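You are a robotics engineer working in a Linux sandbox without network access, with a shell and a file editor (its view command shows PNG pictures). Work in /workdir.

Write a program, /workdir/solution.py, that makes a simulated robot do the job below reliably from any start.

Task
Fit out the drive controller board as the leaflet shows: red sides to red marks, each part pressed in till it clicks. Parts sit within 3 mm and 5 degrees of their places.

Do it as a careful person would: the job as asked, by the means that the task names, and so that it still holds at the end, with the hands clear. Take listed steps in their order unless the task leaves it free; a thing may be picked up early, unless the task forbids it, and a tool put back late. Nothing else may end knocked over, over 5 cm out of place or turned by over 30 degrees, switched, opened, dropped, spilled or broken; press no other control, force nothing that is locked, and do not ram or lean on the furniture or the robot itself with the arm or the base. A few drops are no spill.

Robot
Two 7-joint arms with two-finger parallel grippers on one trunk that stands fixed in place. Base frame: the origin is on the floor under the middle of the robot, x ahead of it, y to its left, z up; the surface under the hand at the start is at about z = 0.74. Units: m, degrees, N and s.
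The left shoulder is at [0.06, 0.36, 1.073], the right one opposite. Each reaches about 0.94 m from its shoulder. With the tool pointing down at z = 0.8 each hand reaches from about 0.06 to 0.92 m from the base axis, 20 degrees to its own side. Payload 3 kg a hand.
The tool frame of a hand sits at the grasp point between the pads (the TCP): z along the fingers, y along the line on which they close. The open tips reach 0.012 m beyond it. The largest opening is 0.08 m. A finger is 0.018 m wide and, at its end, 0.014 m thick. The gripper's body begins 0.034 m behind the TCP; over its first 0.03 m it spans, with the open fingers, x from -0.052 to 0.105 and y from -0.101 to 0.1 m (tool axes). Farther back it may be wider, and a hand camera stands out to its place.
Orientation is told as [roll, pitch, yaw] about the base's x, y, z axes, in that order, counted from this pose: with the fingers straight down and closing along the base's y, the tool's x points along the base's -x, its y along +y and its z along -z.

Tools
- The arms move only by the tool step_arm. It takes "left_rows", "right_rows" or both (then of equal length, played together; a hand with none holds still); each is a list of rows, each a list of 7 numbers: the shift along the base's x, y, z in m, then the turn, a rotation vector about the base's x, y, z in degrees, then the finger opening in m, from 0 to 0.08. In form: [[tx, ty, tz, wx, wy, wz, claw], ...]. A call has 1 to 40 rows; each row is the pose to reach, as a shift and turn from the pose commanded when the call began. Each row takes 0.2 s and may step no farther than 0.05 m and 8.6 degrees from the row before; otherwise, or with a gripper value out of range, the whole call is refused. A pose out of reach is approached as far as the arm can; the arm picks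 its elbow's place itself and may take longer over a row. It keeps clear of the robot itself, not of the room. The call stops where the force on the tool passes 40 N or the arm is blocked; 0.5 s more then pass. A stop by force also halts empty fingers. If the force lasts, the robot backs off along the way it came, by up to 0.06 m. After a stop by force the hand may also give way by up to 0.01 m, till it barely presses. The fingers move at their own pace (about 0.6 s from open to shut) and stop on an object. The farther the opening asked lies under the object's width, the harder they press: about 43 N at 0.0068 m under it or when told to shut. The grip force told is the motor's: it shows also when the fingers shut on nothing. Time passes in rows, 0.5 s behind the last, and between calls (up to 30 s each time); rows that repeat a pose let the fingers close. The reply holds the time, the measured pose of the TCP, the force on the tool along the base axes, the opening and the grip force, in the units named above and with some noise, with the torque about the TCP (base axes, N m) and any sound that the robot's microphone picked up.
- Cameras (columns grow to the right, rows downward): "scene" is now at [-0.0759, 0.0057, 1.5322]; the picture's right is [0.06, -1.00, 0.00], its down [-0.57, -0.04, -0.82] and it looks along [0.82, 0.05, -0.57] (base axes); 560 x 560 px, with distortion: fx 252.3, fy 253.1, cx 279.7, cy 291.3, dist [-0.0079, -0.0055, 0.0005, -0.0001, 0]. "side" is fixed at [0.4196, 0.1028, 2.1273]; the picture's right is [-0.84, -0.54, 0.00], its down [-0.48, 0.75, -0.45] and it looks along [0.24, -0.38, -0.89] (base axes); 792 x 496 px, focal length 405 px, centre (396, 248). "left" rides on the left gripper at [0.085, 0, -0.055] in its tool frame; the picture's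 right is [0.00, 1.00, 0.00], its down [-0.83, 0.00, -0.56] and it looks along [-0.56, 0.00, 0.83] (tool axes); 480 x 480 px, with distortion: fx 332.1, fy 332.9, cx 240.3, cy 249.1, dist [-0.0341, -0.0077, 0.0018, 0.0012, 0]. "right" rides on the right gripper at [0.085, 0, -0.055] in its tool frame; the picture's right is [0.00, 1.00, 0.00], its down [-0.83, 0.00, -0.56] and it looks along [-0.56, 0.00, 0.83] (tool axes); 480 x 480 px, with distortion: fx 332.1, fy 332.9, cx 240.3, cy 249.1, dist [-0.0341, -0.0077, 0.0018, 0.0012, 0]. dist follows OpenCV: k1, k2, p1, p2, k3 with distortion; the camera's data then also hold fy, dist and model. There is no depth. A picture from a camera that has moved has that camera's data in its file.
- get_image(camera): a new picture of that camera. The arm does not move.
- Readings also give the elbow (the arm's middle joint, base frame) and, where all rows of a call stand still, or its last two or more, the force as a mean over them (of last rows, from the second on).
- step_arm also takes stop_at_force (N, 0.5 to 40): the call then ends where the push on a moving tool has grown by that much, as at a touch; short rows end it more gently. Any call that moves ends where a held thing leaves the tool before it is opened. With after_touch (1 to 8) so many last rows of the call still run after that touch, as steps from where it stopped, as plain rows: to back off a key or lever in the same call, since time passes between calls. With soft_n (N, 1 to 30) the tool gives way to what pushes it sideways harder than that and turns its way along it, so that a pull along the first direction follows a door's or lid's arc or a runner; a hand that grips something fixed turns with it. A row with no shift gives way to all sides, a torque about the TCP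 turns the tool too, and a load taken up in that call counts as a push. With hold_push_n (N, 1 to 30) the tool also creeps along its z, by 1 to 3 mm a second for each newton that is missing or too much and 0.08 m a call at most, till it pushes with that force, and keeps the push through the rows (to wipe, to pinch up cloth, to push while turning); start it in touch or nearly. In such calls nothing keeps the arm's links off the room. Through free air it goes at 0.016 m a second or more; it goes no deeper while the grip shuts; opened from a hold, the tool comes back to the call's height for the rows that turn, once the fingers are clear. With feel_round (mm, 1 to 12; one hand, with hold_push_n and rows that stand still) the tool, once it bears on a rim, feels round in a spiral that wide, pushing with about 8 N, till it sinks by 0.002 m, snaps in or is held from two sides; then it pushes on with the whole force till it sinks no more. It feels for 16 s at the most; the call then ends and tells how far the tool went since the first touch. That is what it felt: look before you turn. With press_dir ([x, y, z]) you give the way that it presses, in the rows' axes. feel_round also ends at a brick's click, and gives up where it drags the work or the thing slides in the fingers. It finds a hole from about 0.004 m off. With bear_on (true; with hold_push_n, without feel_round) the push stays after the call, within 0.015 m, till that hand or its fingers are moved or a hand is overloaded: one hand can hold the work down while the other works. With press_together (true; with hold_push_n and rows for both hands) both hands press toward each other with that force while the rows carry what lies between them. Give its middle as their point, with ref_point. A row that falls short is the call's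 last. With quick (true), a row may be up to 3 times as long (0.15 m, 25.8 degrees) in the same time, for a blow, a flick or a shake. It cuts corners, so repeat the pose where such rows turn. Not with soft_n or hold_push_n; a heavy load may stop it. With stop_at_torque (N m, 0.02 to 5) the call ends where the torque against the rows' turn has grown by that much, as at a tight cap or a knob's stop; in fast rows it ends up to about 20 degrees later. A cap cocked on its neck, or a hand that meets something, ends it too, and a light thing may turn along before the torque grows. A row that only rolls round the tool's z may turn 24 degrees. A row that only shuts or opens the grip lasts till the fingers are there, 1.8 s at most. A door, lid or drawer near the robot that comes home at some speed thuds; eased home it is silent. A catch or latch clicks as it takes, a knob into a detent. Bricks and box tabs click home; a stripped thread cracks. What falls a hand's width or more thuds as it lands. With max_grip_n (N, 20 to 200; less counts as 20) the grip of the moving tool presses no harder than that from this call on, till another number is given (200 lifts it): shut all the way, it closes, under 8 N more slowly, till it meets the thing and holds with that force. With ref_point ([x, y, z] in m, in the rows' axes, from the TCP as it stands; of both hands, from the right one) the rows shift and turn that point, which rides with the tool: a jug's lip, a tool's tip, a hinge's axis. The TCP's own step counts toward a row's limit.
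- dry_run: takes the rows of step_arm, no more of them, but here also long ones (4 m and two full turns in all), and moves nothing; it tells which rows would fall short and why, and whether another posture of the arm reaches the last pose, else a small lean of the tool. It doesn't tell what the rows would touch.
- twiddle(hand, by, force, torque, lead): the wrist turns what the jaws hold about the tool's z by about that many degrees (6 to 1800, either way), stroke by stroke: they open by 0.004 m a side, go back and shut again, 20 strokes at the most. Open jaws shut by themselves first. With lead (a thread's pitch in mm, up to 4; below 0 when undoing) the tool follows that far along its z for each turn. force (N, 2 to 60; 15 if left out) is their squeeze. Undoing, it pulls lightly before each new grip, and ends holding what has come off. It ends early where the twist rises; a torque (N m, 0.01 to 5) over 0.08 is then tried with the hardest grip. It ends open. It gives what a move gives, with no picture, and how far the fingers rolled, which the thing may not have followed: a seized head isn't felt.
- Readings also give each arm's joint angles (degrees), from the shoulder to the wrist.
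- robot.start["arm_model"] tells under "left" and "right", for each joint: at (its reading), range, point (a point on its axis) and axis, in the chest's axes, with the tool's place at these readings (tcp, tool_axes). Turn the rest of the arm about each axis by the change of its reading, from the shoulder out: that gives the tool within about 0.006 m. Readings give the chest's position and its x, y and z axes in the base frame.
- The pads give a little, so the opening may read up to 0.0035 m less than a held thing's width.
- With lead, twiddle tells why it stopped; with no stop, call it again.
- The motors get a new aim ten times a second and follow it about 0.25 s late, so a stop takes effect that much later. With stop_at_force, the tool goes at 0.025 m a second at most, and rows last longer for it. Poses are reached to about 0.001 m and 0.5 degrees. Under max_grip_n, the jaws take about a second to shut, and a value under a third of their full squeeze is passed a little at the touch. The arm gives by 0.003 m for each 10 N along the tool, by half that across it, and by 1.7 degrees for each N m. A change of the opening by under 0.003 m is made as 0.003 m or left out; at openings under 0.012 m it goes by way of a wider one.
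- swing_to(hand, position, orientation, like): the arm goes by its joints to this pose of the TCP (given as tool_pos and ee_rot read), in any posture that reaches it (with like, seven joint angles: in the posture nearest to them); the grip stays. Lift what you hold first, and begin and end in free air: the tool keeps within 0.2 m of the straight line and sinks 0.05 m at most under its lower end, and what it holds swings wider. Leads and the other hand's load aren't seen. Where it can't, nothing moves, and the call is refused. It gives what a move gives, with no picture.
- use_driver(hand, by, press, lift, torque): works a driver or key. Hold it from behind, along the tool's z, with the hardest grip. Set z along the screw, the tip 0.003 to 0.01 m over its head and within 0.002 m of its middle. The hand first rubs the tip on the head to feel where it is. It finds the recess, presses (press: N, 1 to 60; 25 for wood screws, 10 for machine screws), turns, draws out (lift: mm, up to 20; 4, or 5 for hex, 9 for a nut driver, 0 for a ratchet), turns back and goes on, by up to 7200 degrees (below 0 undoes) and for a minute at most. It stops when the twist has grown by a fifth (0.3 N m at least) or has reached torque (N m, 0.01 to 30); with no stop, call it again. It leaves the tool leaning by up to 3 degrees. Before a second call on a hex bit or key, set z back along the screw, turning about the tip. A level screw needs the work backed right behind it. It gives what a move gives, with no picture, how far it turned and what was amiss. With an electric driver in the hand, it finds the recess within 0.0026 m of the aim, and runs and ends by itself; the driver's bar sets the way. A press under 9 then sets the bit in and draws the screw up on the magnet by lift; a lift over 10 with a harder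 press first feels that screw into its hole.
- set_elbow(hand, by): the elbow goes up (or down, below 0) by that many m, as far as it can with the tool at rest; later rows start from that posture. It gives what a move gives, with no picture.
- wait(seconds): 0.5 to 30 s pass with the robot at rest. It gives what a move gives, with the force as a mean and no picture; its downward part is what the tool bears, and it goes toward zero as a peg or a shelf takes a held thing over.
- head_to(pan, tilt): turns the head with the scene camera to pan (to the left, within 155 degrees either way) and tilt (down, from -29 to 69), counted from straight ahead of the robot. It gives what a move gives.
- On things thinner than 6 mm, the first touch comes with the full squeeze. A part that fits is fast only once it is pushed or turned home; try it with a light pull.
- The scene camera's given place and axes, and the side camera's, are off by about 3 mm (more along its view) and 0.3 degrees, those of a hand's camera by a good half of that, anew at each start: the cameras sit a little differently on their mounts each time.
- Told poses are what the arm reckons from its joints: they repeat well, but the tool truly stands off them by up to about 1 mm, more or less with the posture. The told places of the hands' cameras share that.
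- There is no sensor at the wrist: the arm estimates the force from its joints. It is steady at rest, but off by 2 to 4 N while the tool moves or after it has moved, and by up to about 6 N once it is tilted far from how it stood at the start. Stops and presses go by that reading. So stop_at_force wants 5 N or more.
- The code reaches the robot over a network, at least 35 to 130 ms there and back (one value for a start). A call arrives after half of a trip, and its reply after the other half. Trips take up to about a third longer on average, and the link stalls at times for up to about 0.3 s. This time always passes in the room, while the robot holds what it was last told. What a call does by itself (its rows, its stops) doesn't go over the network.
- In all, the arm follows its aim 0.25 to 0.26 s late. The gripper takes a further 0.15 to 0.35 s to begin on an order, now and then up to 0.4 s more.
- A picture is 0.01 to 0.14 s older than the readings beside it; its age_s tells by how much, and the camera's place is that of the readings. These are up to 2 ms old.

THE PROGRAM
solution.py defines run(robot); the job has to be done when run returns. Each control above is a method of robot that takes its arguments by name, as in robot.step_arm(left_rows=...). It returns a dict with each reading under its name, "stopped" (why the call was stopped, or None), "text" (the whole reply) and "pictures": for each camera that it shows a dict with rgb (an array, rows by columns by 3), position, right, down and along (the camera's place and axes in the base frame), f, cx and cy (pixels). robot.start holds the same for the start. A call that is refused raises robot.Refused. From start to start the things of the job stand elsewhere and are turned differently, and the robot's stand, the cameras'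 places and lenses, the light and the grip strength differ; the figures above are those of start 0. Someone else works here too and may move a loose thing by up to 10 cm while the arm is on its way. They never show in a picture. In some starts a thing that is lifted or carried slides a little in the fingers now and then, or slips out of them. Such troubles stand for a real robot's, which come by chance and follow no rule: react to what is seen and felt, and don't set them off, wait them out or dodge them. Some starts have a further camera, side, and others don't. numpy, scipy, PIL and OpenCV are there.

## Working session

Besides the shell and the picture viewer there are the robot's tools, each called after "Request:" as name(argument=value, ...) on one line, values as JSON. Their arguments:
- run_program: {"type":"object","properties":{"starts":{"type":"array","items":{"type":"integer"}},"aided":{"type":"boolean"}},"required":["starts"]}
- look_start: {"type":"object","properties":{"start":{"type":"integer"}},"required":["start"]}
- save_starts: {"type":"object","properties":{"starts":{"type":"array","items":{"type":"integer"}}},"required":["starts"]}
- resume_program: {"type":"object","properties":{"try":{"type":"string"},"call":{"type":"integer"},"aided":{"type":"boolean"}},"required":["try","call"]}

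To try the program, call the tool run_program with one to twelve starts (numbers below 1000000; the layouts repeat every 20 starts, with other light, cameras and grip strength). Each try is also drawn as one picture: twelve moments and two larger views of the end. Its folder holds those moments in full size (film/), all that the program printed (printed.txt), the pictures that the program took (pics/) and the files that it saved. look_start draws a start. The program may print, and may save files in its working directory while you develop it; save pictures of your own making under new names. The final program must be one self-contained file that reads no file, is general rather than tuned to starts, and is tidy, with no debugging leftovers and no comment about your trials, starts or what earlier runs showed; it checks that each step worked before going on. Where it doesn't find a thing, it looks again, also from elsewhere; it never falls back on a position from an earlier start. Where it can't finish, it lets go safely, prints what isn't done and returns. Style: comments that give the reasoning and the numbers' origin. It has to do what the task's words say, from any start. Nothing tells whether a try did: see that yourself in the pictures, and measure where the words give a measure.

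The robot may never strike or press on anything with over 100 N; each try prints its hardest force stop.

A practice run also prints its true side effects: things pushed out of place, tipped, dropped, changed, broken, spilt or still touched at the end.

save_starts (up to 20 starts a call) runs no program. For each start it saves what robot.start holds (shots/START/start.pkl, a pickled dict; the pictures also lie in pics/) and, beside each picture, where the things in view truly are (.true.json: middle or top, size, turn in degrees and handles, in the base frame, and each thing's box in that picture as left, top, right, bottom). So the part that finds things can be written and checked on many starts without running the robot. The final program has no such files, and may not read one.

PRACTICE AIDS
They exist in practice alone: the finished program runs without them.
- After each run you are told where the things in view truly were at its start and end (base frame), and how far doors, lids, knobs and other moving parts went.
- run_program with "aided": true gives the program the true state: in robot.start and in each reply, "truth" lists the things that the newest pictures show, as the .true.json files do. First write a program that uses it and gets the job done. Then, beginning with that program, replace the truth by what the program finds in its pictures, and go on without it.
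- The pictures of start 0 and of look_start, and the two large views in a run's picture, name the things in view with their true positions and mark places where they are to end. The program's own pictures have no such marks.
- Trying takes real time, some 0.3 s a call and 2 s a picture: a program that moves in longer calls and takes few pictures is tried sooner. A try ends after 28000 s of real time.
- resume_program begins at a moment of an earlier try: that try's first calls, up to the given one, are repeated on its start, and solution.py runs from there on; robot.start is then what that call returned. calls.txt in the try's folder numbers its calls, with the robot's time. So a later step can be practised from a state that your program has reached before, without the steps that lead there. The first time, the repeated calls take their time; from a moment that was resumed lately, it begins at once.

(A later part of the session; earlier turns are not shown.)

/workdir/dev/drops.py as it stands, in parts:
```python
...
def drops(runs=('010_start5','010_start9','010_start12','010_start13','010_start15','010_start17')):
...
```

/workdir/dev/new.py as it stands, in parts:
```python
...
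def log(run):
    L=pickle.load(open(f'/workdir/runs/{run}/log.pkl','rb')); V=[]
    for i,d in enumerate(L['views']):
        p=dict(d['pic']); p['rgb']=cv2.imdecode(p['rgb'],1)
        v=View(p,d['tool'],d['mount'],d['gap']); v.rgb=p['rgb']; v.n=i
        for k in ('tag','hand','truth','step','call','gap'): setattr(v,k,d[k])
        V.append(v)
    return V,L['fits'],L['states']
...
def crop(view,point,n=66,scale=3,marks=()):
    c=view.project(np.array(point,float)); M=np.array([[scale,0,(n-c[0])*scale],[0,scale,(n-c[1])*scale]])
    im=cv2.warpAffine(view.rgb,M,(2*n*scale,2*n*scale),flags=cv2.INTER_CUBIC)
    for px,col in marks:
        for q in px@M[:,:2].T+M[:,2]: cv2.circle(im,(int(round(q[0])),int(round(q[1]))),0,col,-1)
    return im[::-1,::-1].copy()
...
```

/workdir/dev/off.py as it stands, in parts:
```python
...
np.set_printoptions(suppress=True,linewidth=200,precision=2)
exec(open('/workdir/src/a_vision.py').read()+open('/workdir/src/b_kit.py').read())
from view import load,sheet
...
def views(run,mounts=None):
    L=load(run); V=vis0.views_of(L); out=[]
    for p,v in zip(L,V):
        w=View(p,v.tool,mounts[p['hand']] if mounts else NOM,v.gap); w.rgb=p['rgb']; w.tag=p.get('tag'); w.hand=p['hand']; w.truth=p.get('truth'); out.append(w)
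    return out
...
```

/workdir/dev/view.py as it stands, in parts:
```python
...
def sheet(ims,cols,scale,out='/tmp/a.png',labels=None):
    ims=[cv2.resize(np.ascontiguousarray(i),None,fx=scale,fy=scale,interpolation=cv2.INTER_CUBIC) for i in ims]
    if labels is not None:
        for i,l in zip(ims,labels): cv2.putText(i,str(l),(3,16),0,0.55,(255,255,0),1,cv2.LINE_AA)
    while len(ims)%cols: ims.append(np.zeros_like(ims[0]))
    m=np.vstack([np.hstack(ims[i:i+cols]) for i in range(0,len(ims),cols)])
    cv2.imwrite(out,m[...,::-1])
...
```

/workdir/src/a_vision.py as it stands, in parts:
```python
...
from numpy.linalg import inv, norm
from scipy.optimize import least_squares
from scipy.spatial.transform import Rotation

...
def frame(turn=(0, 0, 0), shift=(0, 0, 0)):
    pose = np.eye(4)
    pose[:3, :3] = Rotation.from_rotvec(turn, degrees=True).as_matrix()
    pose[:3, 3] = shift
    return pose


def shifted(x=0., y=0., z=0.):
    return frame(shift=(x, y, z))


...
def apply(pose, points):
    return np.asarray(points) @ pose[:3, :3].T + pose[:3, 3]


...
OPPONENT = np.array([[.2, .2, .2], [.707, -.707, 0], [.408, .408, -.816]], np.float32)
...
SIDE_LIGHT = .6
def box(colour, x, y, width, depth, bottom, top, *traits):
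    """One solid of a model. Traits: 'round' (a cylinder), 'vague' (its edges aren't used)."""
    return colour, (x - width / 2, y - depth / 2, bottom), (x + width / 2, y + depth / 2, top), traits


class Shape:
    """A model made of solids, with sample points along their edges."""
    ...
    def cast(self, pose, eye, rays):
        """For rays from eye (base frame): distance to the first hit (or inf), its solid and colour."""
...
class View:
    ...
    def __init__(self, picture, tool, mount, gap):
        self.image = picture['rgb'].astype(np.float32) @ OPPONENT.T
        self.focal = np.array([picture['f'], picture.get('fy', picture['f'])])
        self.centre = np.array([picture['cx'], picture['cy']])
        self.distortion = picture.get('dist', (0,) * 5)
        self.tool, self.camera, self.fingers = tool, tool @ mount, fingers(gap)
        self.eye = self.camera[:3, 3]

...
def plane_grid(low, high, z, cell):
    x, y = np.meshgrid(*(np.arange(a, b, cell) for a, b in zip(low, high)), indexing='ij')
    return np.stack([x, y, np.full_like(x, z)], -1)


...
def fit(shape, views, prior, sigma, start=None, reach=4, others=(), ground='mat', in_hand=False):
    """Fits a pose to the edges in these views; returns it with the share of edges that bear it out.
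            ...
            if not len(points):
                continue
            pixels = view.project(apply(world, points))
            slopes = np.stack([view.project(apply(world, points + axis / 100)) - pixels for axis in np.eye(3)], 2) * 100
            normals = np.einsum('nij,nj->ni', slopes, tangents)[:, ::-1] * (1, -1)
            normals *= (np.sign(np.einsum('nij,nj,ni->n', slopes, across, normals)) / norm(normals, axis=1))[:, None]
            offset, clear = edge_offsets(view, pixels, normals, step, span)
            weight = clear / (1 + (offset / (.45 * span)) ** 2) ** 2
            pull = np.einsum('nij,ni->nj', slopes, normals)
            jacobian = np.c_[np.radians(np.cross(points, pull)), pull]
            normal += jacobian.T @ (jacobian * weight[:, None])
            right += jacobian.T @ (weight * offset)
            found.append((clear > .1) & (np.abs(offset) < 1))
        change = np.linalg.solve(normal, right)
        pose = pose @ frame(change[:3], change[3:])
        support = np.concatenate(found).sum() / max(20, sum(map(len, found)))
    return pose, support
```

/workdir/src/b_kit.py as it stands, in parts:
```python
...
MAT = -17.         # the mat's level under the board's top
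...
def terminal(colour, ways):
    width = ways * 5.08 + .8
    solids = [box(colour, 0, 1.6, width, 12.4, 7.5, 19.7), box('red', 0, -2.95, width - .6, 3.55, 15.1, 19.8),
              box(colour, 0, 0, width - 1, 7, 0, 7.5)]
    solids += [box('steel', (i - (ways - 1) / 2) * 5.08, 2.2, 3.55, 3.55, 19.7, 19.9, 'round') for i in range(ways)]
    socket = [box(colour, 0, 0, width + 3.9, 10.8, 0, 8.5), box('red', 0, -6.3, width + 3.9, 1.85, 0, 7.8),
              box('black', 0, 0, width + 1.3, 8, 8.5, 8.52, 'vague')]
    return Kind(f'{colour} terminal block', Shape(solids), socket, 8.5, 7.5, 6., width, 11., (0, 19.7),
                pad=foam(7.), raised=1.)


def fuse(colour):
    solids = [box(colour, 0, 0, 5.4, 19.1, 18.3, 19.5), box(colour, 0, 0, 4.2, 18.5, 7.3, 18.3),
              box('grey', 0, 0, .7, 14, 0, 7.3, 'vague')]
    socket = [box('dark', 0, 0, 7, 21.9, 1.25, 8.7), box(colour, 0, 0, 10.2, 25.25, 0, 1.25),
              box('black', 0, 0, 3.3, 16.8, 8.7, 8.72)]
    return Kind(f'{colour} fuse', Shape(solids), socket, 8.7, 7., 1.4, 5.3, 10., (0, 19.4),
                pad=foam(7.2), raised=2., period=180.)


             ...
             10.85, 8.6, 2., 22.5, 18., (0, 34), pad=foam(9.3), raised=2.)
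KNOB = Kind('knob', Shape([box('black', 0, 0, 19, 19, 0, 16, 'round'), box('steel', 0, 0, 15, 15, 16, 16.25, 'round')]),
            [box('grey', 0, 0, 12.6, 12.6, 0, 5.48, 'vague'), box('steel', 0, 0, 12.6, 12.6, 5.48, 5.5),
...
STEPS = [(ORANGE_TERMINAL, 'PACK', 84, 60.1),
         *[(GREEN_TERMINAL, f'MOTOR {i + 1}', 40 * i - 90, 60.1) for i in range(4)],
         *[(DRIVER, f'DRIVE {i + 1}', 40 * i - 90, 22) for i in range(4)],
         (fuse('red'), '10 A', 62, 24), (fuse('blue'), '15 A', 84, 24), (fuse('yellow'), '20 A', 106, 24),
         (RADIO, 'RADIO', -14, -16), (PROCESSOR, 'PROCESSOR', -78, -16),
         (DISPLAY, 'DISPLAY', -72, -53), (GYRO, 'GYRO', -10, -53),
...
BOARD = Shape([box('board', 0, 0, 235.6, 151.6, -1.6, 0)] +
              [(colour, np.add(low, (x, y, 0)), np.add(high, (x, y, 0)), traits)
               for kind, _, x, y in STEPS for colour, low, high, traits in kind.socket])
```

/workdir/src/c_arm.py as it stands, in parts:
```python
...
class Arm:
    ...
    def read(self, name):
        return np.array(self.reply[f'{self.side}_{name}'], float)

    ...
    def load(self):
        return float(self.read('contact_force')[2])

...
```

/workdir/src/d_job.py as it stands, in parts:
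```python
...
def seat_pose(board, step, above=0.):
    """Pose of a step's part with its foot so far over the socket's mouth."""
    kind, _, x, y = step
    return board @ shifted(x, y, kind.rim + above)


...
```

```bash
cd /workdir && cat > /tmp/s.py <<'E'
__name__='x'
exec(open('/workdir/dev/drops.py').read())
D=list(drops()); ims=[];lab=[]
for i,p in ((0,(763,-208,759)),(21,(797,-18,761)),(20,(791,90,757)),(29,(752,-212,753)),(31,(652,86,757)),(76,(689,-201,759)),(24,(785,170,760)),(47,(655,-232,760))):
    for v in D[i]['views']: ims.append(crop(v,p,45,3)); lab.append(i)
sheet(ims,6,1.1,labels=lab)
E
python /tmp/s.py; grep -v "look\|FIT\|MATCH" runs/009_start0/trace.txt | tail -32 | cut -c1-330; cat runs/009_start0/printed.txt | head -30 | cut -c1-600
```

```text
  #33 t52 r touch<run pos [ 629.4 -280.4  859.9] d [-0.6 -0.4 -0.1] [-0.3, -30.0, 0.1] F [-0.9, -0.8, -0.3] gap 20.0  
  #34 t53 r touch<run pos [ 629.7 -280.3  859.8] d [-0.3 -0.3 -0.2] [-0.2, -40.3, 0.1] F [-2.3, -0.1, 1.0] gap 20.0  
  #35 t54 r touch<run pos [ 630.  -279.9  829.9] d [ 0.   0.1 -0.1] [-0.2, -40.3, 0.2] F [-2.4, 0.2, 0.8] gap 20.0  
  #36 t56 r touch<run pos [ 630.7 -279.6  803.7] d [ 0.7  0.4 63.7] [-0.3, -39.8, 0.1] F [-2.3, -0.6, 0.1] gap 20.0 NOT THERE ['right hand out of reach, approached as far as the arm can: row 6 (row 6: joint 6 at its end (1 is at the shoulder); short by 0.004 m and 0.0 degrees)']
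  #37 t58 r push<touch pos [ 630.4 -279.5  801.7] d [-0.3  0.1  0. ] [-0.3, -39.8, 0.1] F [-2.3, -1.0, 1.1] gap 20.0  
  #39 t59 r touch<run pos [ 629.6 -280.1  860.1] d [-0.4 -0.1  0.1] [0.4, -40.1, -0.3] F [-0.9, -0.5, 0.9] gap 20.0  
  #40 t62 r touch<run pos [ 519.5 -280.   860.1] d [-0.5  0.   0.1] [0.3, 29.8, 0.2] F [0.8, -0.6, -0.1] gap 20.0  
  #41 t62 r touch<run pos [ 519.7 -279.7  829.8] d [-0.3  0.3 -0.2] [0.3, 29.8, 0.1] F [1.9, 1.7, 2.8] gap 20.0  
  #42 t66 r touch<run pos [ 519.6 -280.2  755. ] d [-0.4 -0.2 15. ] [0.2, 29.8, 0.1] F [1.4, 0.1, 1.2] gap 20.0 NOT THERE ["stopped in row 17 (right hand): the force on the tool changed by as much as was asked; the commanded pose now lies on the row's line, as far along as the tool got"]
  #43 t68 r push<touch pos [ 519.7 -280.2  755. ] d [0.1 0.  2. ] [0.1, 29.8, 0.0] F [-0.9, -0.3, 7.1] gap 20.0  
  #45 t69 r touch<run pos [ 519.9 -280.   860.2] d [-0.1  0.   0.2] [0.2, 29.8, 0.0] F [1.1, 1.2, 1.3] gap 20.0  
  #46 t70 r touch<run pos [ 520.1 -279.8  860.3] d [0.1 0.2 0.3] [0.2, 45.1, 0.2] F [2.8, 0.5, -0.3] gap 20.0  
  #47 t72 r touch<run pos [ 519.9 -279.8  829.8] d [-0.1  0.2 -0.2] [0.2, 45.2, 0.1] F [1.1, 1.9, 0.1] gap 20.0  
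  #48 t75 r touch<run pos [ 520.3 -279.6  754.7] d [ 0.3  0.4 14.7] [0.1, 45.1, 0.1] F [2.1, 0.3, 2.5] gap 20.0 NOT THERE ["stopped in row 17 (right hand): the force on the tool changed by as much as was asked; the commanded pose now lies on the row's line, as far along as the tool got"]
  #49 t77 r push<touch pos [ 520.2 -279.6  754.7] d [-0.1  0.   2. ] [0.1, 45.2, 0.1] F [-0.1, -0.1, 8.6] gap 20.0  
  #51 t78 r touch<run pos [ 519.4 -280.4  860.3] d [-0.6 -0.4  0.3] [0.2, 45.0, 0.1] F [2.6, -0.7, 0.5] gap 20.0  
  #52 t79 r touch<run pos [ 519.6 -280.9  859.9] d [-0.4 -0.9 -0.1] [-0.1, 54.9, -0.1] F [2.2, 0.0, 0.7] gap 20.0  
  #53 t80 r touch<run pos [ 519.3 -280.8  830.2] d [-0.7 -0.8  0.2] [-0.1, 54.9, -0.1] F [0.7, 0.9, 0.1] gap 20.0  
  #54 t84 r touch<run pos [ 520.2 -280.6  760. ] d [ 0.2 -0.6 20. ] [-0.1, 54.6, 0.0] F [2.1, 0.3, 0.3] gap 20.0 NOT THERE ["stopped in row 16 (right hand): the force on the tool changed by as much as was asked; the commanded pose now lies on the row's line, as far along as the tool got"]
  #55 t85 r push<touch pos [ 520.1 -280.6  759.3] d [-0.1  0.   1.3] [0.1, 54.3, 0.1] F [-1.4, 0.0, 5.1] gap 20.0  
  #57 t87 r touch<run pos [ 519.6 -280.   860.7] d [-0.4  0.   0.7] [-0.2, 55.3, -0.2] F [2.1, 0.4, -1.0] gap 20.0  
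  #58 t88 r touch<run pos [ 519.  -279.7  859.8] d [-1.   0.3 -0.2] [-0.4, 65.3, -0.4] F [3.5, 1.1, 0.1] gap 20.0  
  #59 t89 r touch<run pos [ 519.4 -279.6  829.9] d [-0.6  0.4 -0.1] [-0.3, 65.3, -0.4] F [1.1, 2.1, 1.8] gap 20.0  
  #60 t92 r touch<run pos [ 519.6 -279.8  772.3] d [-0.4  0.2 32.3] [-0.2, 65.0, -0.2] F [1.8, 0.4, 0.7] gap 20.0 NOT THERE ["stopped in row 13 (right hand): the force on the tool changed by as much as was asked; the commanded pose now lies on the row's line, as far along as the tool got"]
  #61 t94 r push<touch pos [ 519.7 -279.8  771.7] d [0.1 0.  1.4] [-0.1, 64.7, -0.1] F [-0.6, -0.4, 5.4] gap 20.0  
  #63 t95 r touch<run pos [ 520.  -279.5  860.4] d [0.  0.5 0.4] [-0.3, 65.2, -0.4] F [1.9, 0.3, -0.6] gap 20.0  
  #64 t96 r touch<run pos [ 519.8 -279.6  860.3] d [-0.2  0.4  0.3] [-0.3, 75.4, -0.3] F [1.8, -0.2, 1.1] gap 20.0  
  #65 t97 r touch<run pos [ 519.8 -279.7  830.3] d [-0.2  0.3  0.3] [-0.4, 75.4, -0.4] F [1.1, 1.4, -0.1] gap 20.0  
  #66 t100 r touch<run pos [ 520.5 -279.4  784.4] d [ 0.5  0.6 44.4] [-0.3, 75.2, -0.2] F [1.5, -0.9, 1.0] gap 20.0 NOT THERE ["stopped in row 11 (right hand): the force on the tool changed by as much as was asked; the commanded pose now lies on the row's line, as far along as the tool got"]
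  #67 t101 r push<touch pos [ 519.9 -279.6  783.8] d [-0.6 -0.2  1.4] [0.1, 74.9, 0.1] F [-1.3, -1.3, 6.5] gap 20.0  
  #69 t102 r touch<run pos [ 519.2 -280.3  860.2] d [-0.8 -0.3  0.2] [-0.2, 75.1, -0.3] F [2.4, -0.7, -0.7] gap 20.0  
  #70 t105 r travel<park pos [ 499.6 -360.7  968.6] d [-0.4 -0.7  0.6] [0.2, 0.3, 0.1] F [0.6, 1.9, 0.4] gap 20.0  
     #12 touch<run stopped in row 18 (right hand): the force on the tool changed by as much as was asked; the commanded pose now lies on the row's line, as far along as 
lean 0 gap 20 tcp [ 539.7 -249.5  752.3] [0.0, -0.1, 0.0] F [-0.8, 0.9, 5.9] T [-0.12, 0.13, 0.08] [9.3, 29.1, 2.8, 136.0, -5.2, 14.9, 16.8]
     #18 touch<run stopped in row 15 (right hand): the force on the tool changed by as much as was asked; the commanded pose now lies on the row's line, as far along as 
lean 0 gap 20 tcp [ 625.9 -280.1  763.4] [0.0, -0.1, 0.0] F [-0.9, -0.2, 6.1] T [-0.01, 0.05, 0.08] [5.2, 35.0, 2.5, 120.5, -3.5, 24.6, 10.4]
     #24 touch<run stopped in row 15 (right hand): the force on the tool changed by as much as was asked; the commanded pose now lies on the row's line, as far along as 
lean 20 gap 20 tcp [ 630.  -280.2  765.6] [0.0, -19.9, -0.1] F [-2.3, -0.5, 5.0] T [0.05, 0.0, 0.1] [13.7, 35.4, -7.0, 130.4, -11.6, -5.5, 20.6]
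     #30 touch<run stopped in row 15 (right hand): the force on the tool changed by as much as was asked; the commanded pose now lies on the row's line, as far along as 
lean 30 gap 20 tcp [ 629.9 -279.8  766.1] [-0.1, -30.1, 0.1] F [-1.8, -1.3, 4.4] T [0.06, 0.09, 0.11] [24.7, 39.7, -17.7, 133.3, -11.6, -21.6, 25.6]
     #36 touch<run right hand out of reach, approached as far as the arm can: row 6 (row 6: joint 6 at its end (1 is at the shoulder); short by 0.004 m and 0.0 degrees)
lean 40 gap 20 tcp [ 630.4 -279.5  801.7] [-0.3, -39.8, 0.1] F [-2.3, -1.0, 1.1] T [0.12, -0.15, 0.16] [28.6, 38.1, -19.1, 137.5, -0.9, -32.5, 18.3]
     #42 touch<run stopped in row 17 (right hand): the force on the tool changed by as much as was asked; the commanded pose now lies on the row's line, as far along as 
lean -30 gap 20 tcp [ 519.7 -280.2  755. ] [0.1, 29.8, 0.0] F [-0.9, -0.3, 7.1] T [0.05, 0.26, 0.19] [9.0, 34.7, -0.5, 119.0, 5.6, 55.9, 4.2]
     #48 touch<run stopped in row 17 (right hand): the force on the tool changed by as much as was asked; the commanded pose now lies on the row's line, as far along as 
lean -45 gap 20 tcp [ 520.2 -279.6  754.7] [0.1, 45.2, 0.1] F [-0.1, -0.1, 8.6] T [-0.2, 0.18, 0.42] [7.8, 43.5, -0.1, 104.6, 5.7, 76.9, 4.1]
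     #54 touch<run stopped in row 16 (right hand): the force on the tool changed by as much as was asked; the commanded pose now lies on the row's line, as far along as 
lean -55 gap 20 tcp [ 520.1 -280.6  759.3] [0.1, 54.3, 0.1] F [-1.4, 0.0, 5.1] T [-0.02, -0.33, 0.12] [6.9, 49.1, 0.3, 95.7, 5.6, 89.2, 4.3]
     #60 touch<run stopped in row 13 (right hand): the force on the tool changed by as much as was asked; the commanded pose now lies on the row's line, as far along as 
lean -65 gap 20 tcp [ 519.7 -279.8  771.7] [-0.1, 64.7, -0.1] F [-0.6, -0.4, 5.4] T [0.19, -0.11, 0.32] [6.1, 55.4, 0.9, 85.4, 5.9, 103.7, 4.9]
     #66 touch<run stopped in row 11 (right hand): the force on the tool changed by as much as was asked; the commanded pose now lies on the row's line, as far along as 
lean -75 gap 20 tcp [ 519.9 -279.6  783.8] [0.1, 74.9, 0.1] F [-1.3, -1.3, 6.5] T [0.01, -0.32, 0.11] [5.4, 62.5, 1.4, 74.4, 6.3, 117.7, 5.8]
real 84 s
```

View /tmp/a.png

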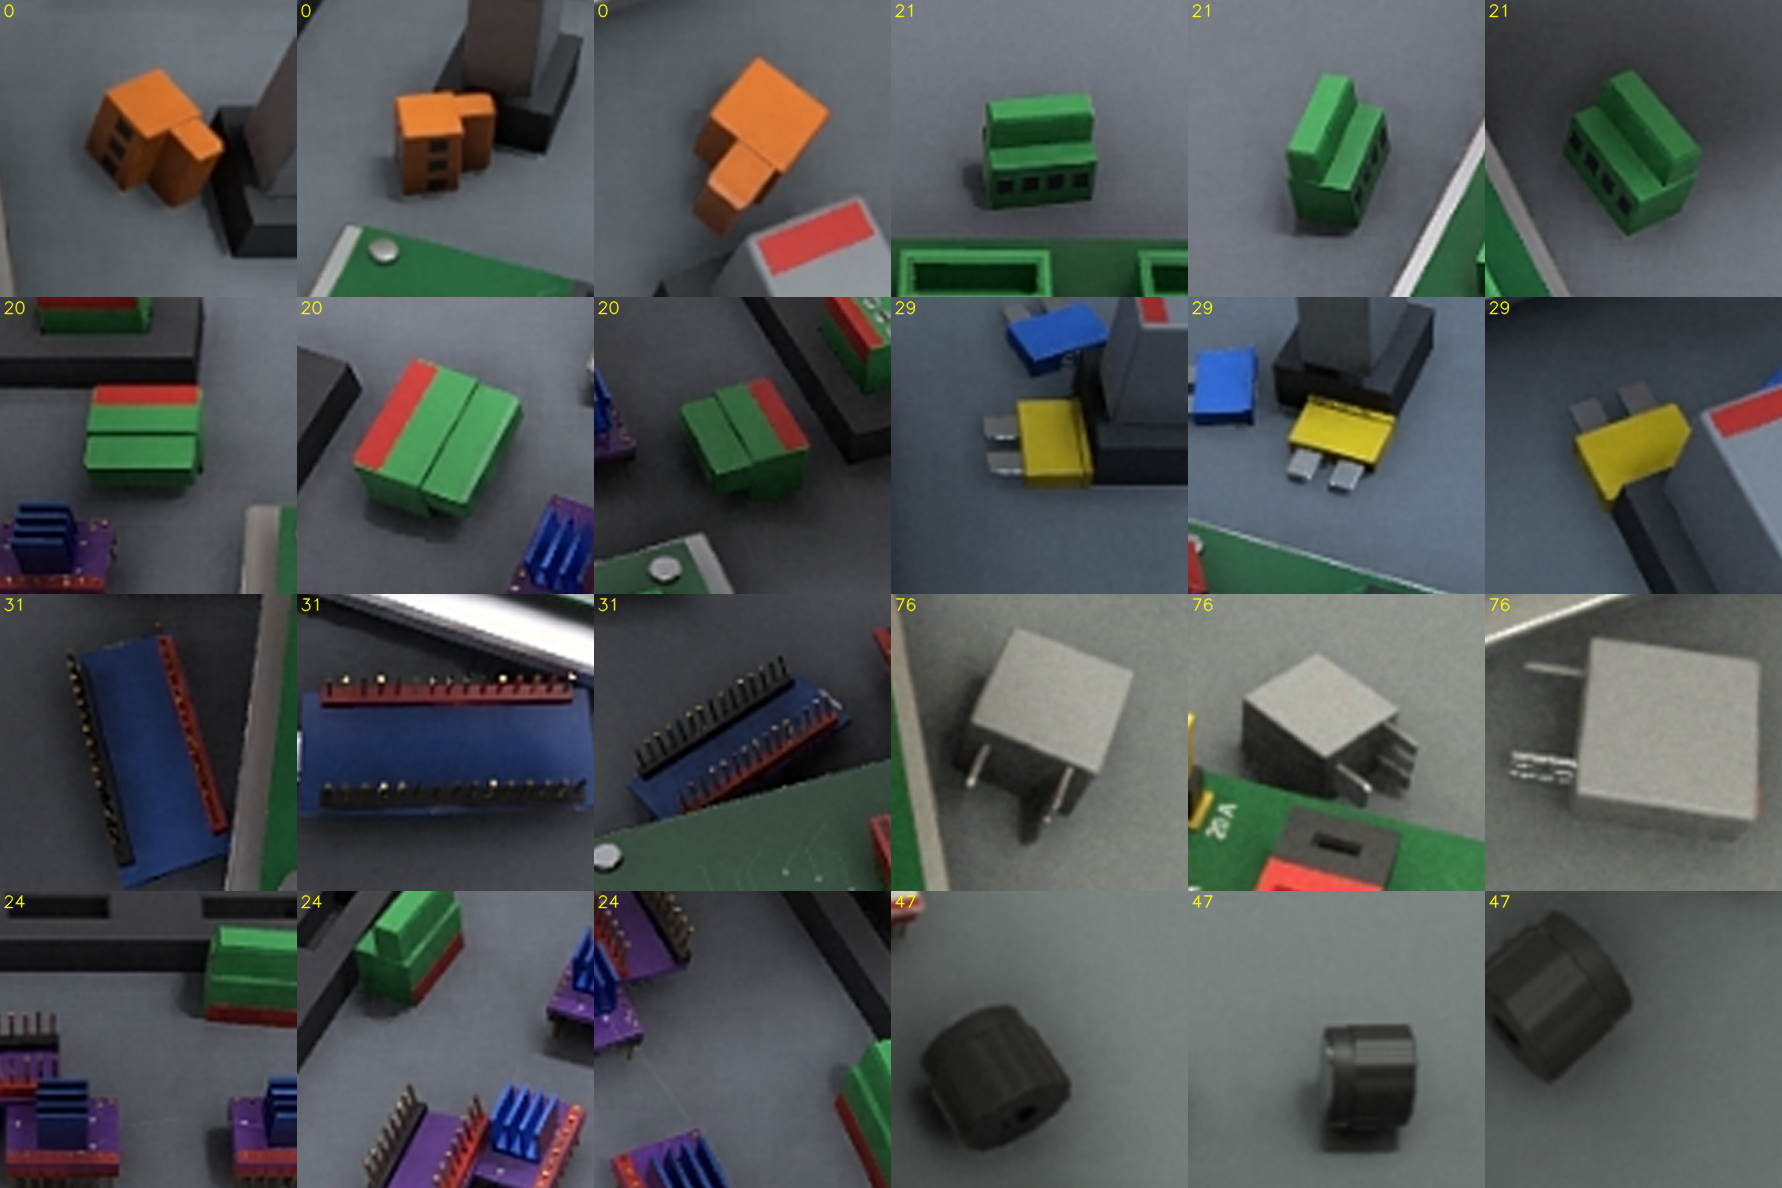

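```bash
cd /workdir && cp -r src src_v1 && python - <<'E'
import re
p='src/a_vision.py'; s=open(p).read()
s=s.replace("from scipy.optimize import least_squares\n","from scipy import ndimage\nfrom scipy.optimize import least_squares\n")
s=s.replace("        self.image = picture['rgb'].astype(np.float32) @ OPPONENT.T\n","        self.rgb = picture['rgb']\n        self.image = self.rgb.astype(np.float32) @ OPPONENT.T\n")
open(p,'w').write(s)
p='src/b_kit.py'; s=open(p).read()
s=s.replace("""    solids += [box('steel', (i - (ways - 1) / 2) * 5.08, 2.2, 3.55, 3.55, 19.7, 19.9, 'round') for i in range(ways)]
""","""    for x in (np.arange(ways) - (ways - 1) / 2) * 5.08:  # a screw on top and a hole in the back for each wire
        solids += [box('steel', x, 2.2, 3.55, 3.55, 19.7, 19.9, 'round'), box('black', x, 7.8, 3.2, .1, 11.2, 14.8, 'vague')]
""")
s=s.replace("""              box('grey', 0, 0, .7, 14, 0, 7.3, 'vague')]""","""              *[box('grey', 0, y, .7, 5.2, 0, 7.3, 'vague') for y in (-4.6, 4.6)]]""")
s=s.replace("""box('steel', 0, 0, 15, 15, 16, 16.25, 'round')]),""","""box('steel', 0, 0, 15, 15, 16, 16.25, 'round')]),""")
open(p,'w').write(s)
E
cat > src/b_search.py <<'E'


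# ------------------------------------------------------------------ a part in any pose

def tones(image):
    """Log brightness and two log colour ratios, so that shade changes only the first."""
    logs = np.log(np.maximum(image @ inv(OPPONENT).T, 0) + 12)
    return (logs @ (OPPONENT * [[5 / 3], [1], [1]]).T).astype(np.float32)


def likeness(difference, darker, brighter, hue):
    """Log density of a difference in tones, given by how much brightness and hue may stray."""
    light = difference[..., 0] / np.where(difference[..., 0] < 0, darker, brighter)
    return -(light ** 2 + (difference[..., 1:] ** 2).sum(-1) / hue ** 2) / 2 - np.log((darker + brighter) * hue ** 2)


class Evidence:
    """Tells for each pixel of a view how well it goes with the known things, and how far off they are."""

    def __init__(self, view, things):
        self.view = view
        self.matrix = np.array([[view.focal[0], 0, view.centre[0]], [0, view.focal[1], view.centre[1]], [0, 0, 1]])
        seen = cv2.undistort(view.image, self.matrix, np.array(view.distortion, float))
        self.tones = tones(cv2.GaussianBlur(seen, (0, 0), .7))
        rows, columns = np.indices(seen.shape[:2])
        rays = np.dstack([columns, rows, np.ones_like(rows)]) @ inv(self.matrix).T @ view.camera[:3, :3].T
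        self.depth, expected = np.full(rows.shape, 600, np.float32), np.zeros_like(seen)
        level = np.zeros(rows.shape, bool)
        for shape, pose in [*things, (view.fingers, view.tool)]:
            corners = apply(inv(view.camera) @ pose, shape.corners)
            pixels = (corners / np.maximum(corners[:, 2:], 1)) @ self.matrix.T
            (left, top), (right, bottom) = np.clip([pixels.min(0), pixels.max(0) + 2], 0, 1e4).astype(int)[:, :2]
            window = np.s_[top:bottom, left:right] if corners[:, 2].min() > 1 else np.s_[:, :]
            if rays[window].size:
                depth, _, colour = shape.cast(pose, view.eye, rays[window].reshape(-1, 3))
                nearer = depth.reshape(rays[window].shape[:2]) < self.depth[window]
                self.depth[window][nearer], expected[window][nearer] = depth[nearer.ravel()], colour[nearer.ravel()]
                level[window][nearer] = np.ptp(shape.bounds[:, 0]) > 200
        # The lamp, glare and the camera's cast change the tones slowly across the picture.
        difference = self.tones - tones(expected)
        small = np.clip(difference[::4, ::4] * 80 + 128, 0, 255).astype(np.uint8)
        self.cast = (cv2.resize(cv2.medianBlur(small, 27), seen.shape[1::-1]).astype(np.float32) - 128) / 80
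        difference -= self.cast
        plain = np.logaddexp(likeness(difference, .13, .13, .06) - .5, likeness(difference, .5, .15, .08) - 1.2)
        expected = tones(expected) + self.cast * (1, 0, 0)
        fitting = np.max([np.where(np.roll(level, shift, (0, 1)), -9,
                                   likeness(self.tones - np.roll(expected, shift, (0, 1)), .6, .4, .2))
                          for shift in ((0, 0), (0, 2), (0, -2), (2, 0), (-2, 0))], 0)
        self.known = np.logaddexp(np.where(cv2.dilate(level.astype(np.uint8), np.ones((3, 3))), plain, -9), fitting)
        # Whatever else is common in the picture, like foam or wood, is no sign of a part either.
        bins = tuple(np.clip(self.tones * (5, 10, 10) + (-10, 16, 16), 0, 31).astype(int).transpose(2, 0, 1))
        common = np.zeros((32, 32, 32))
        np.add.at(common, bins, 1 / rows.size)
        self.otherwise = np.logaddexp(self.known, np.log(ndimage.gaussian_filter(common, .8)[bins] * 1500 + 1))
        self.depth[np.isfinite(self.depth) & (self.depth < 115)] = 0

    def pixels(self, local):
        """Index into a flattened picture for points in the camera's frame; 0 for those outside."""
        height, width = self.depth.shape
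        column = (local[..., 0, :] / local[..., 2, :] * np.float32(self.matrix[0, 0]) + np.float32(self.matrix[0, 2] + .5)).astype(np.int32)
        row = (local[..., 1, :] / local[..., 2, :] * np.float32(self.matrix[1, 1]) + np.float32(self.matrix[1, 2] + .5)).astype(np.int32)
        return np.where((column > 0) & (column < width) & (row > 0) & (row < height), row * width + column, 0)

    def favour(self, colours):
        """For each colour, in light and in shade: how much each pixel speaks for it."""
        maps = []
        for colour in colours:
            for shade, darker, brighter in ((1, .3, .35), (SIDE_LIGHT, .5, .35)):
                difference = self.tones - tones(colour * shade) - self.cast * (1, 0, 0)
                maps.append(np.clip(likeness(difference, darker, brighter, .17) - self.otherwise, -1.5, 2))
        return np.array(maps, np.float32)


class Search:
    """Looks for one shape in any pose, by trying many poses on the evidence of several views."""
    POINTS = 160

    def __init__(self, shape):
        self.shape, self.random = shape, np.random.default_rng(0)
        self.colours, colour_of = np.unique(shape.colour, axis=0, return_inverse=True)
        # What the shape shows toward each of many directions: surface points, their normals and colours.
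        k = np.arange(400) + .5
        z, angle = 1 - k / 200, k * np.pi * (3 - np.sqrt(5))
        self.directions = np.c_[np.sqrt(1 - z * z) * np.cos(angle), np.sqrt(1 - z * z) * np.sin(angle), z]
        self.radius = norm(np.ptp(shape.bounds, axis=0)) / 2
        grid = plane_grid((-1, -1), (1, 1), 0, 1 / 20).reshape(-1, 3) * self.radius
        tables = []
        for direction in self.directions:
            eye = shape.middle + 200 * direction
            rays = Rotation.align_vectors(direction, (0, 0, 1))[0].apply(grid) - 200 * direction
            distance, solid, _ = shape.cast(np.eye(4), eye, rays)
            hits = np.flatnonzero(np.isfinite(distance))
            chosen = hits[np.linspace(0, len(hits) - 1, self.POINTS).astype(int)]
            points, solid = eye + rays[chosen] * distance[chosen, None], solid[chosen]
            outward = (points - (shape.low + shape.high)[solid] / 2) / (shape.high - shape.low)[solid]
            normals = np.where(np.abs(outward) == np.abs(outward).max(1)[:, None], np.sign(outward), 0)
            tables.append(((points - shape.middle).T, normals.T, 2 * colour_of[solid], len(hits)))
        self.points, self.normals, self.channel, self.area = (np.array([t[i] for t in tables]) for i in range(4))
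        self.points, self.normals = self.points.astype(np.float32), self.normals.astype(np.float32)
        self.area = self.area / self.area.mean()

    def score(self, evidence, maps, turns, middles):
        total = 0
        for seen, favour in zip(evidence, maps):
            axes = seen.view.camera[:3, :3]
            toward = np.einsum('nij,ni->nj', turns, seen.view.eye - middles)
            k = (toward.astype(np.float32) @ self.directions.T.astype(np.float32)).argmax(1)
            local = (axes.T @ turns).astype(np.float32) @ self.points[k]
            local += ((middles - seen.view.eye) @ axes).astype(np.float32)[..., None]
            pixel = seen.pixels(local)
            shaded = (turns[:, 2:].astype(np.float32) @ self.normals[k])[:, 0] < .55
            value = favour.ravel()[(self.channel[k] + shaded) * seen.depth.size + pixel]
            value[(local[:, 2] > seen.depth.ravel()[pixel] + 2) | (pixel == 0)] = -.1
            total = total + value.mean(1) * self.area[k]
        return total / len(evidence)

    def run(self, evidence, centre, floor, others, reach=110):
        sharp = [seen.favour(self.colours) for seen in evidence]
        soft = [ndimage.gaussian_filter(maps, (0, 2, 2)) for maps in sharp]
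        share = np.bincount(self.channel.ravel() // 2, minlength=len(self.colours)) / self.channel.size
        places = np.stack([plane_grid(centre[:2] - reach, centre[:2] + reach, floor + z, 3) for z in range(2, 50, 3)])
        votes = 0
        for seen, maps in zip(evidence, sharp):
            main = np.maximum(maps[np.repeat(share > .1, 2)].max(0), -.5)
            main = cv2.GaussianBlur(main, (0, 0), self.radius / 2.5)
            local = apply(inv(seen.view.camera), places.reshape(-1, 3)).T
            pixel = seen.pixels(local)
            votes = votes + np.where((pixel > 0) & (local[2] < seen.depth.ravel()[pixel] + 3), main.ravel()[pixel], -.1)
        places, found = places.reshape(-1, 3), []
        for _ in range(6):
            peak = places[votes.argmax()]
            if votes.max() < 0: break
            votes[norm((places - peak) * (1, 1, .5), axis=1) < self.radius] = -9
            turns = Rotation.random(3000, self.random)
            middles = peak + self.random.normal(0, self.radius / 7, (3000, 3))
            scores = self.score(evidence, soft, turns.as_matrix(), middles)
            for keep, tries, spread, maps in ((300, 5, 1, soft), (200, 7, .7, soft), (100, 12, .6, soft), (60, 20, .45, soft), (40, 25, .35, sharp),
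                                              (30, 30, .25, sharp), (20, 30, .15, sharp)):
                best = np.argsort(-scores)[:keep]
                wobble = self.random.normal(0, spread, (keep, tries, 6))
                wobble[:, 0] = 0
                wobble = wobble.reshape(-1, 6)
                turns = Rotation.from_rotvec(wobble[:, :3] * 14, degrees=True) * turns[np.repeat(best, tries)]
                middles = np.repeat(middles[best], tries, 0) + wobble[:, 3:] * 2
                scores = self.score(evidence, maps, turns.as_matrix(), middles)
                best = scores.reshape(keep, tries).argmax(1) + np.arange(keep) * tries
                turns, middles, scores = turns[best], middles[best], scores[best]
            order, tried, results = np.argsort(-scores), [], []
            if scores.max() < .1: continue
            for i in order:
                if len(tried) < 6 and all((turns[i] * turn.inv()).magnitude() > .2 for turn in tried):
                    tried.append(turns[i])
                    start = frame(turns[i].as_rotvec(degrees=True), middles[i]) @ shifted(*-self.shape.middle)
                    pose, support = fit(self.shape, [seen.view for seen in evidence], start, (8, 8, 8, 3, 3, 3), others=others)
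                    score = self.score(evidence, sharp, pose[None, :3, :3], apply(pose, self.shape.middle)[None])[0]
                    results.append((score, support, pose, scores[i]))
            found.append(max(results, key=lambda r: r[0] + r[1]))
        return found
E
cat > dev/loc.py <<'E'
import sys
__name__='x'
exec(open('/workdir/dev/drops.py').read())
try: D=pickle.load(open('/tmp/drops.pkl','rb')); D=None
except Exception: pass
D=list(drops())
SOCK={id(s):Shape(s[0].socket) for s in STEPS}
PLATE=Shape([box('board',0,0,235.6,151.6,-1.6,0),box('steel',0,0,250,166,-17,-10)]); GROUND=Shape([box('mat',0,0,900,600,-30,MAT)])
def setup(d):
    st=d['state']; b=st['board']; fitted=[(STEPS[i][0].shape,seat_pose(b,STEPS[i],-STEPS[i][0].depth)) for i in st['done']]
    b2,su=fit(BOARD,d['views'],b,(.15,.15,1,3,3,.6),reach=5,others=fitted)
    if su>.5: b=b2
    fitted=[(STEPS[i][0].shape,seat_pose(b,STEPS[i],-STEPS[i][0].depth)) for i in st['done']]
    things=[(GROUND,b),(PLATE,b)]+[(SOCK[id(s)],b@shifted(s[2],s[3])) for s in STEPS]+fitted
    return b,things,fitted
SE={}
def one(i):
    d=D[i]; k=d['step'][0]; t0=time.time()
    b,things,fitted=setup(d); ev=[Evidence(v,things) for v in d['views']]
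    t1=time.time()
    if k not in SE: SE[k]=Search(k.shape)
    t2=time.time()
    R=SE[k].run(ev,d['at'],b[2,3]+MAT,[(BOARD,b)]+fitted)
    return R,ev,b,(t1-t0,t2-t1,time.time()-t2)
def show(i,R,T):
    d=D[i]; k=d['step'][0]; out=[]
    for sc,su,p,*r in sorted(R,key=lambda r:-r[0]-r[1])[:5]:
        m=apply(p,k.shape.middle); tilt=np.degrees(np.arccos(np.clip(p[2,2],-1,1)))
        t=min(d['truth'],key=lambda t:norm(np.array(t['centre'])*1000-m),default=None); e=norm(np.array(t['centre'])*1000-m) if t else 99
        out.append('%.2f/%.2f %s'%(sc,su,('OK%.1f,%d/%d'%(e,tilt,t['tilt']) if e<2.5 and abs(tilt-t['tilt'])<8 else 'BAD%.0f,%d/%d'%(e,tilt,t['tilt'])) if e<15 else '?%s,%d'%(m.round().astype(int).tolist(),tilt)))
    print(i,d['step'][1],'%.0fs'%sum(T),' | '.join(out),flush=True)
E
cat > /tmp/s.py <<'E'
exec(open('/workdir/dev/loc.py').read())
ims=[]
for i in (0,21,26,9,76,72):
    R,ev,b,T=one(i); print(T); show(i,R,T)
    e=ev[0]; f=e.favour(SE[D[i]['step'][0]].colours).max(0)
    ims+=[e.view.rgb[::-1,::-1],np.dstack([np.clip(f*60+100,0,255).astype(np.uint8)]*3)[::-1,::-1]]
sheet(ims,4,1)
E
python /tmp/s.py
```

```text
(1.2317380905151367, 1.0239143371582031, 1.868490219116211)
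0 PACK 4s 0.24/0.63 OK1.4,87/90 | 0.19/0.32 BAD5,84/90
(1.1842060089111328, 1.0381391048431396, 2.693380117416382)
21 MOTOR 2 5s 0.94/0.65 OK1.2,175/180 | 0.69/0.87 OK0.6,89/90 | 0.80/0.54 BAD2,169/180 | 0.34/0.39 BAD5,137/90 | -0.00/0.71 BAD10,5/2
(1.3595080375671387, 1.0332562923431396, 1.499990463256836)
26 DRIVE 4 4s 0.08/0.51 BAD3,57/37
(1.2001852989196777, 0.39108920097351074, 0.7612264156341553)
9 10 A 2s 
(1.8279805183410645, 0.3640763759613037, 0.9904320240020752)
76 RELAY 1 3s 0.09/0.22 ?[625, -45, 761],166
(2.147911548614502, 1.4168119430541992, 1.1063261032104492)
72 RADIO 5s 
```

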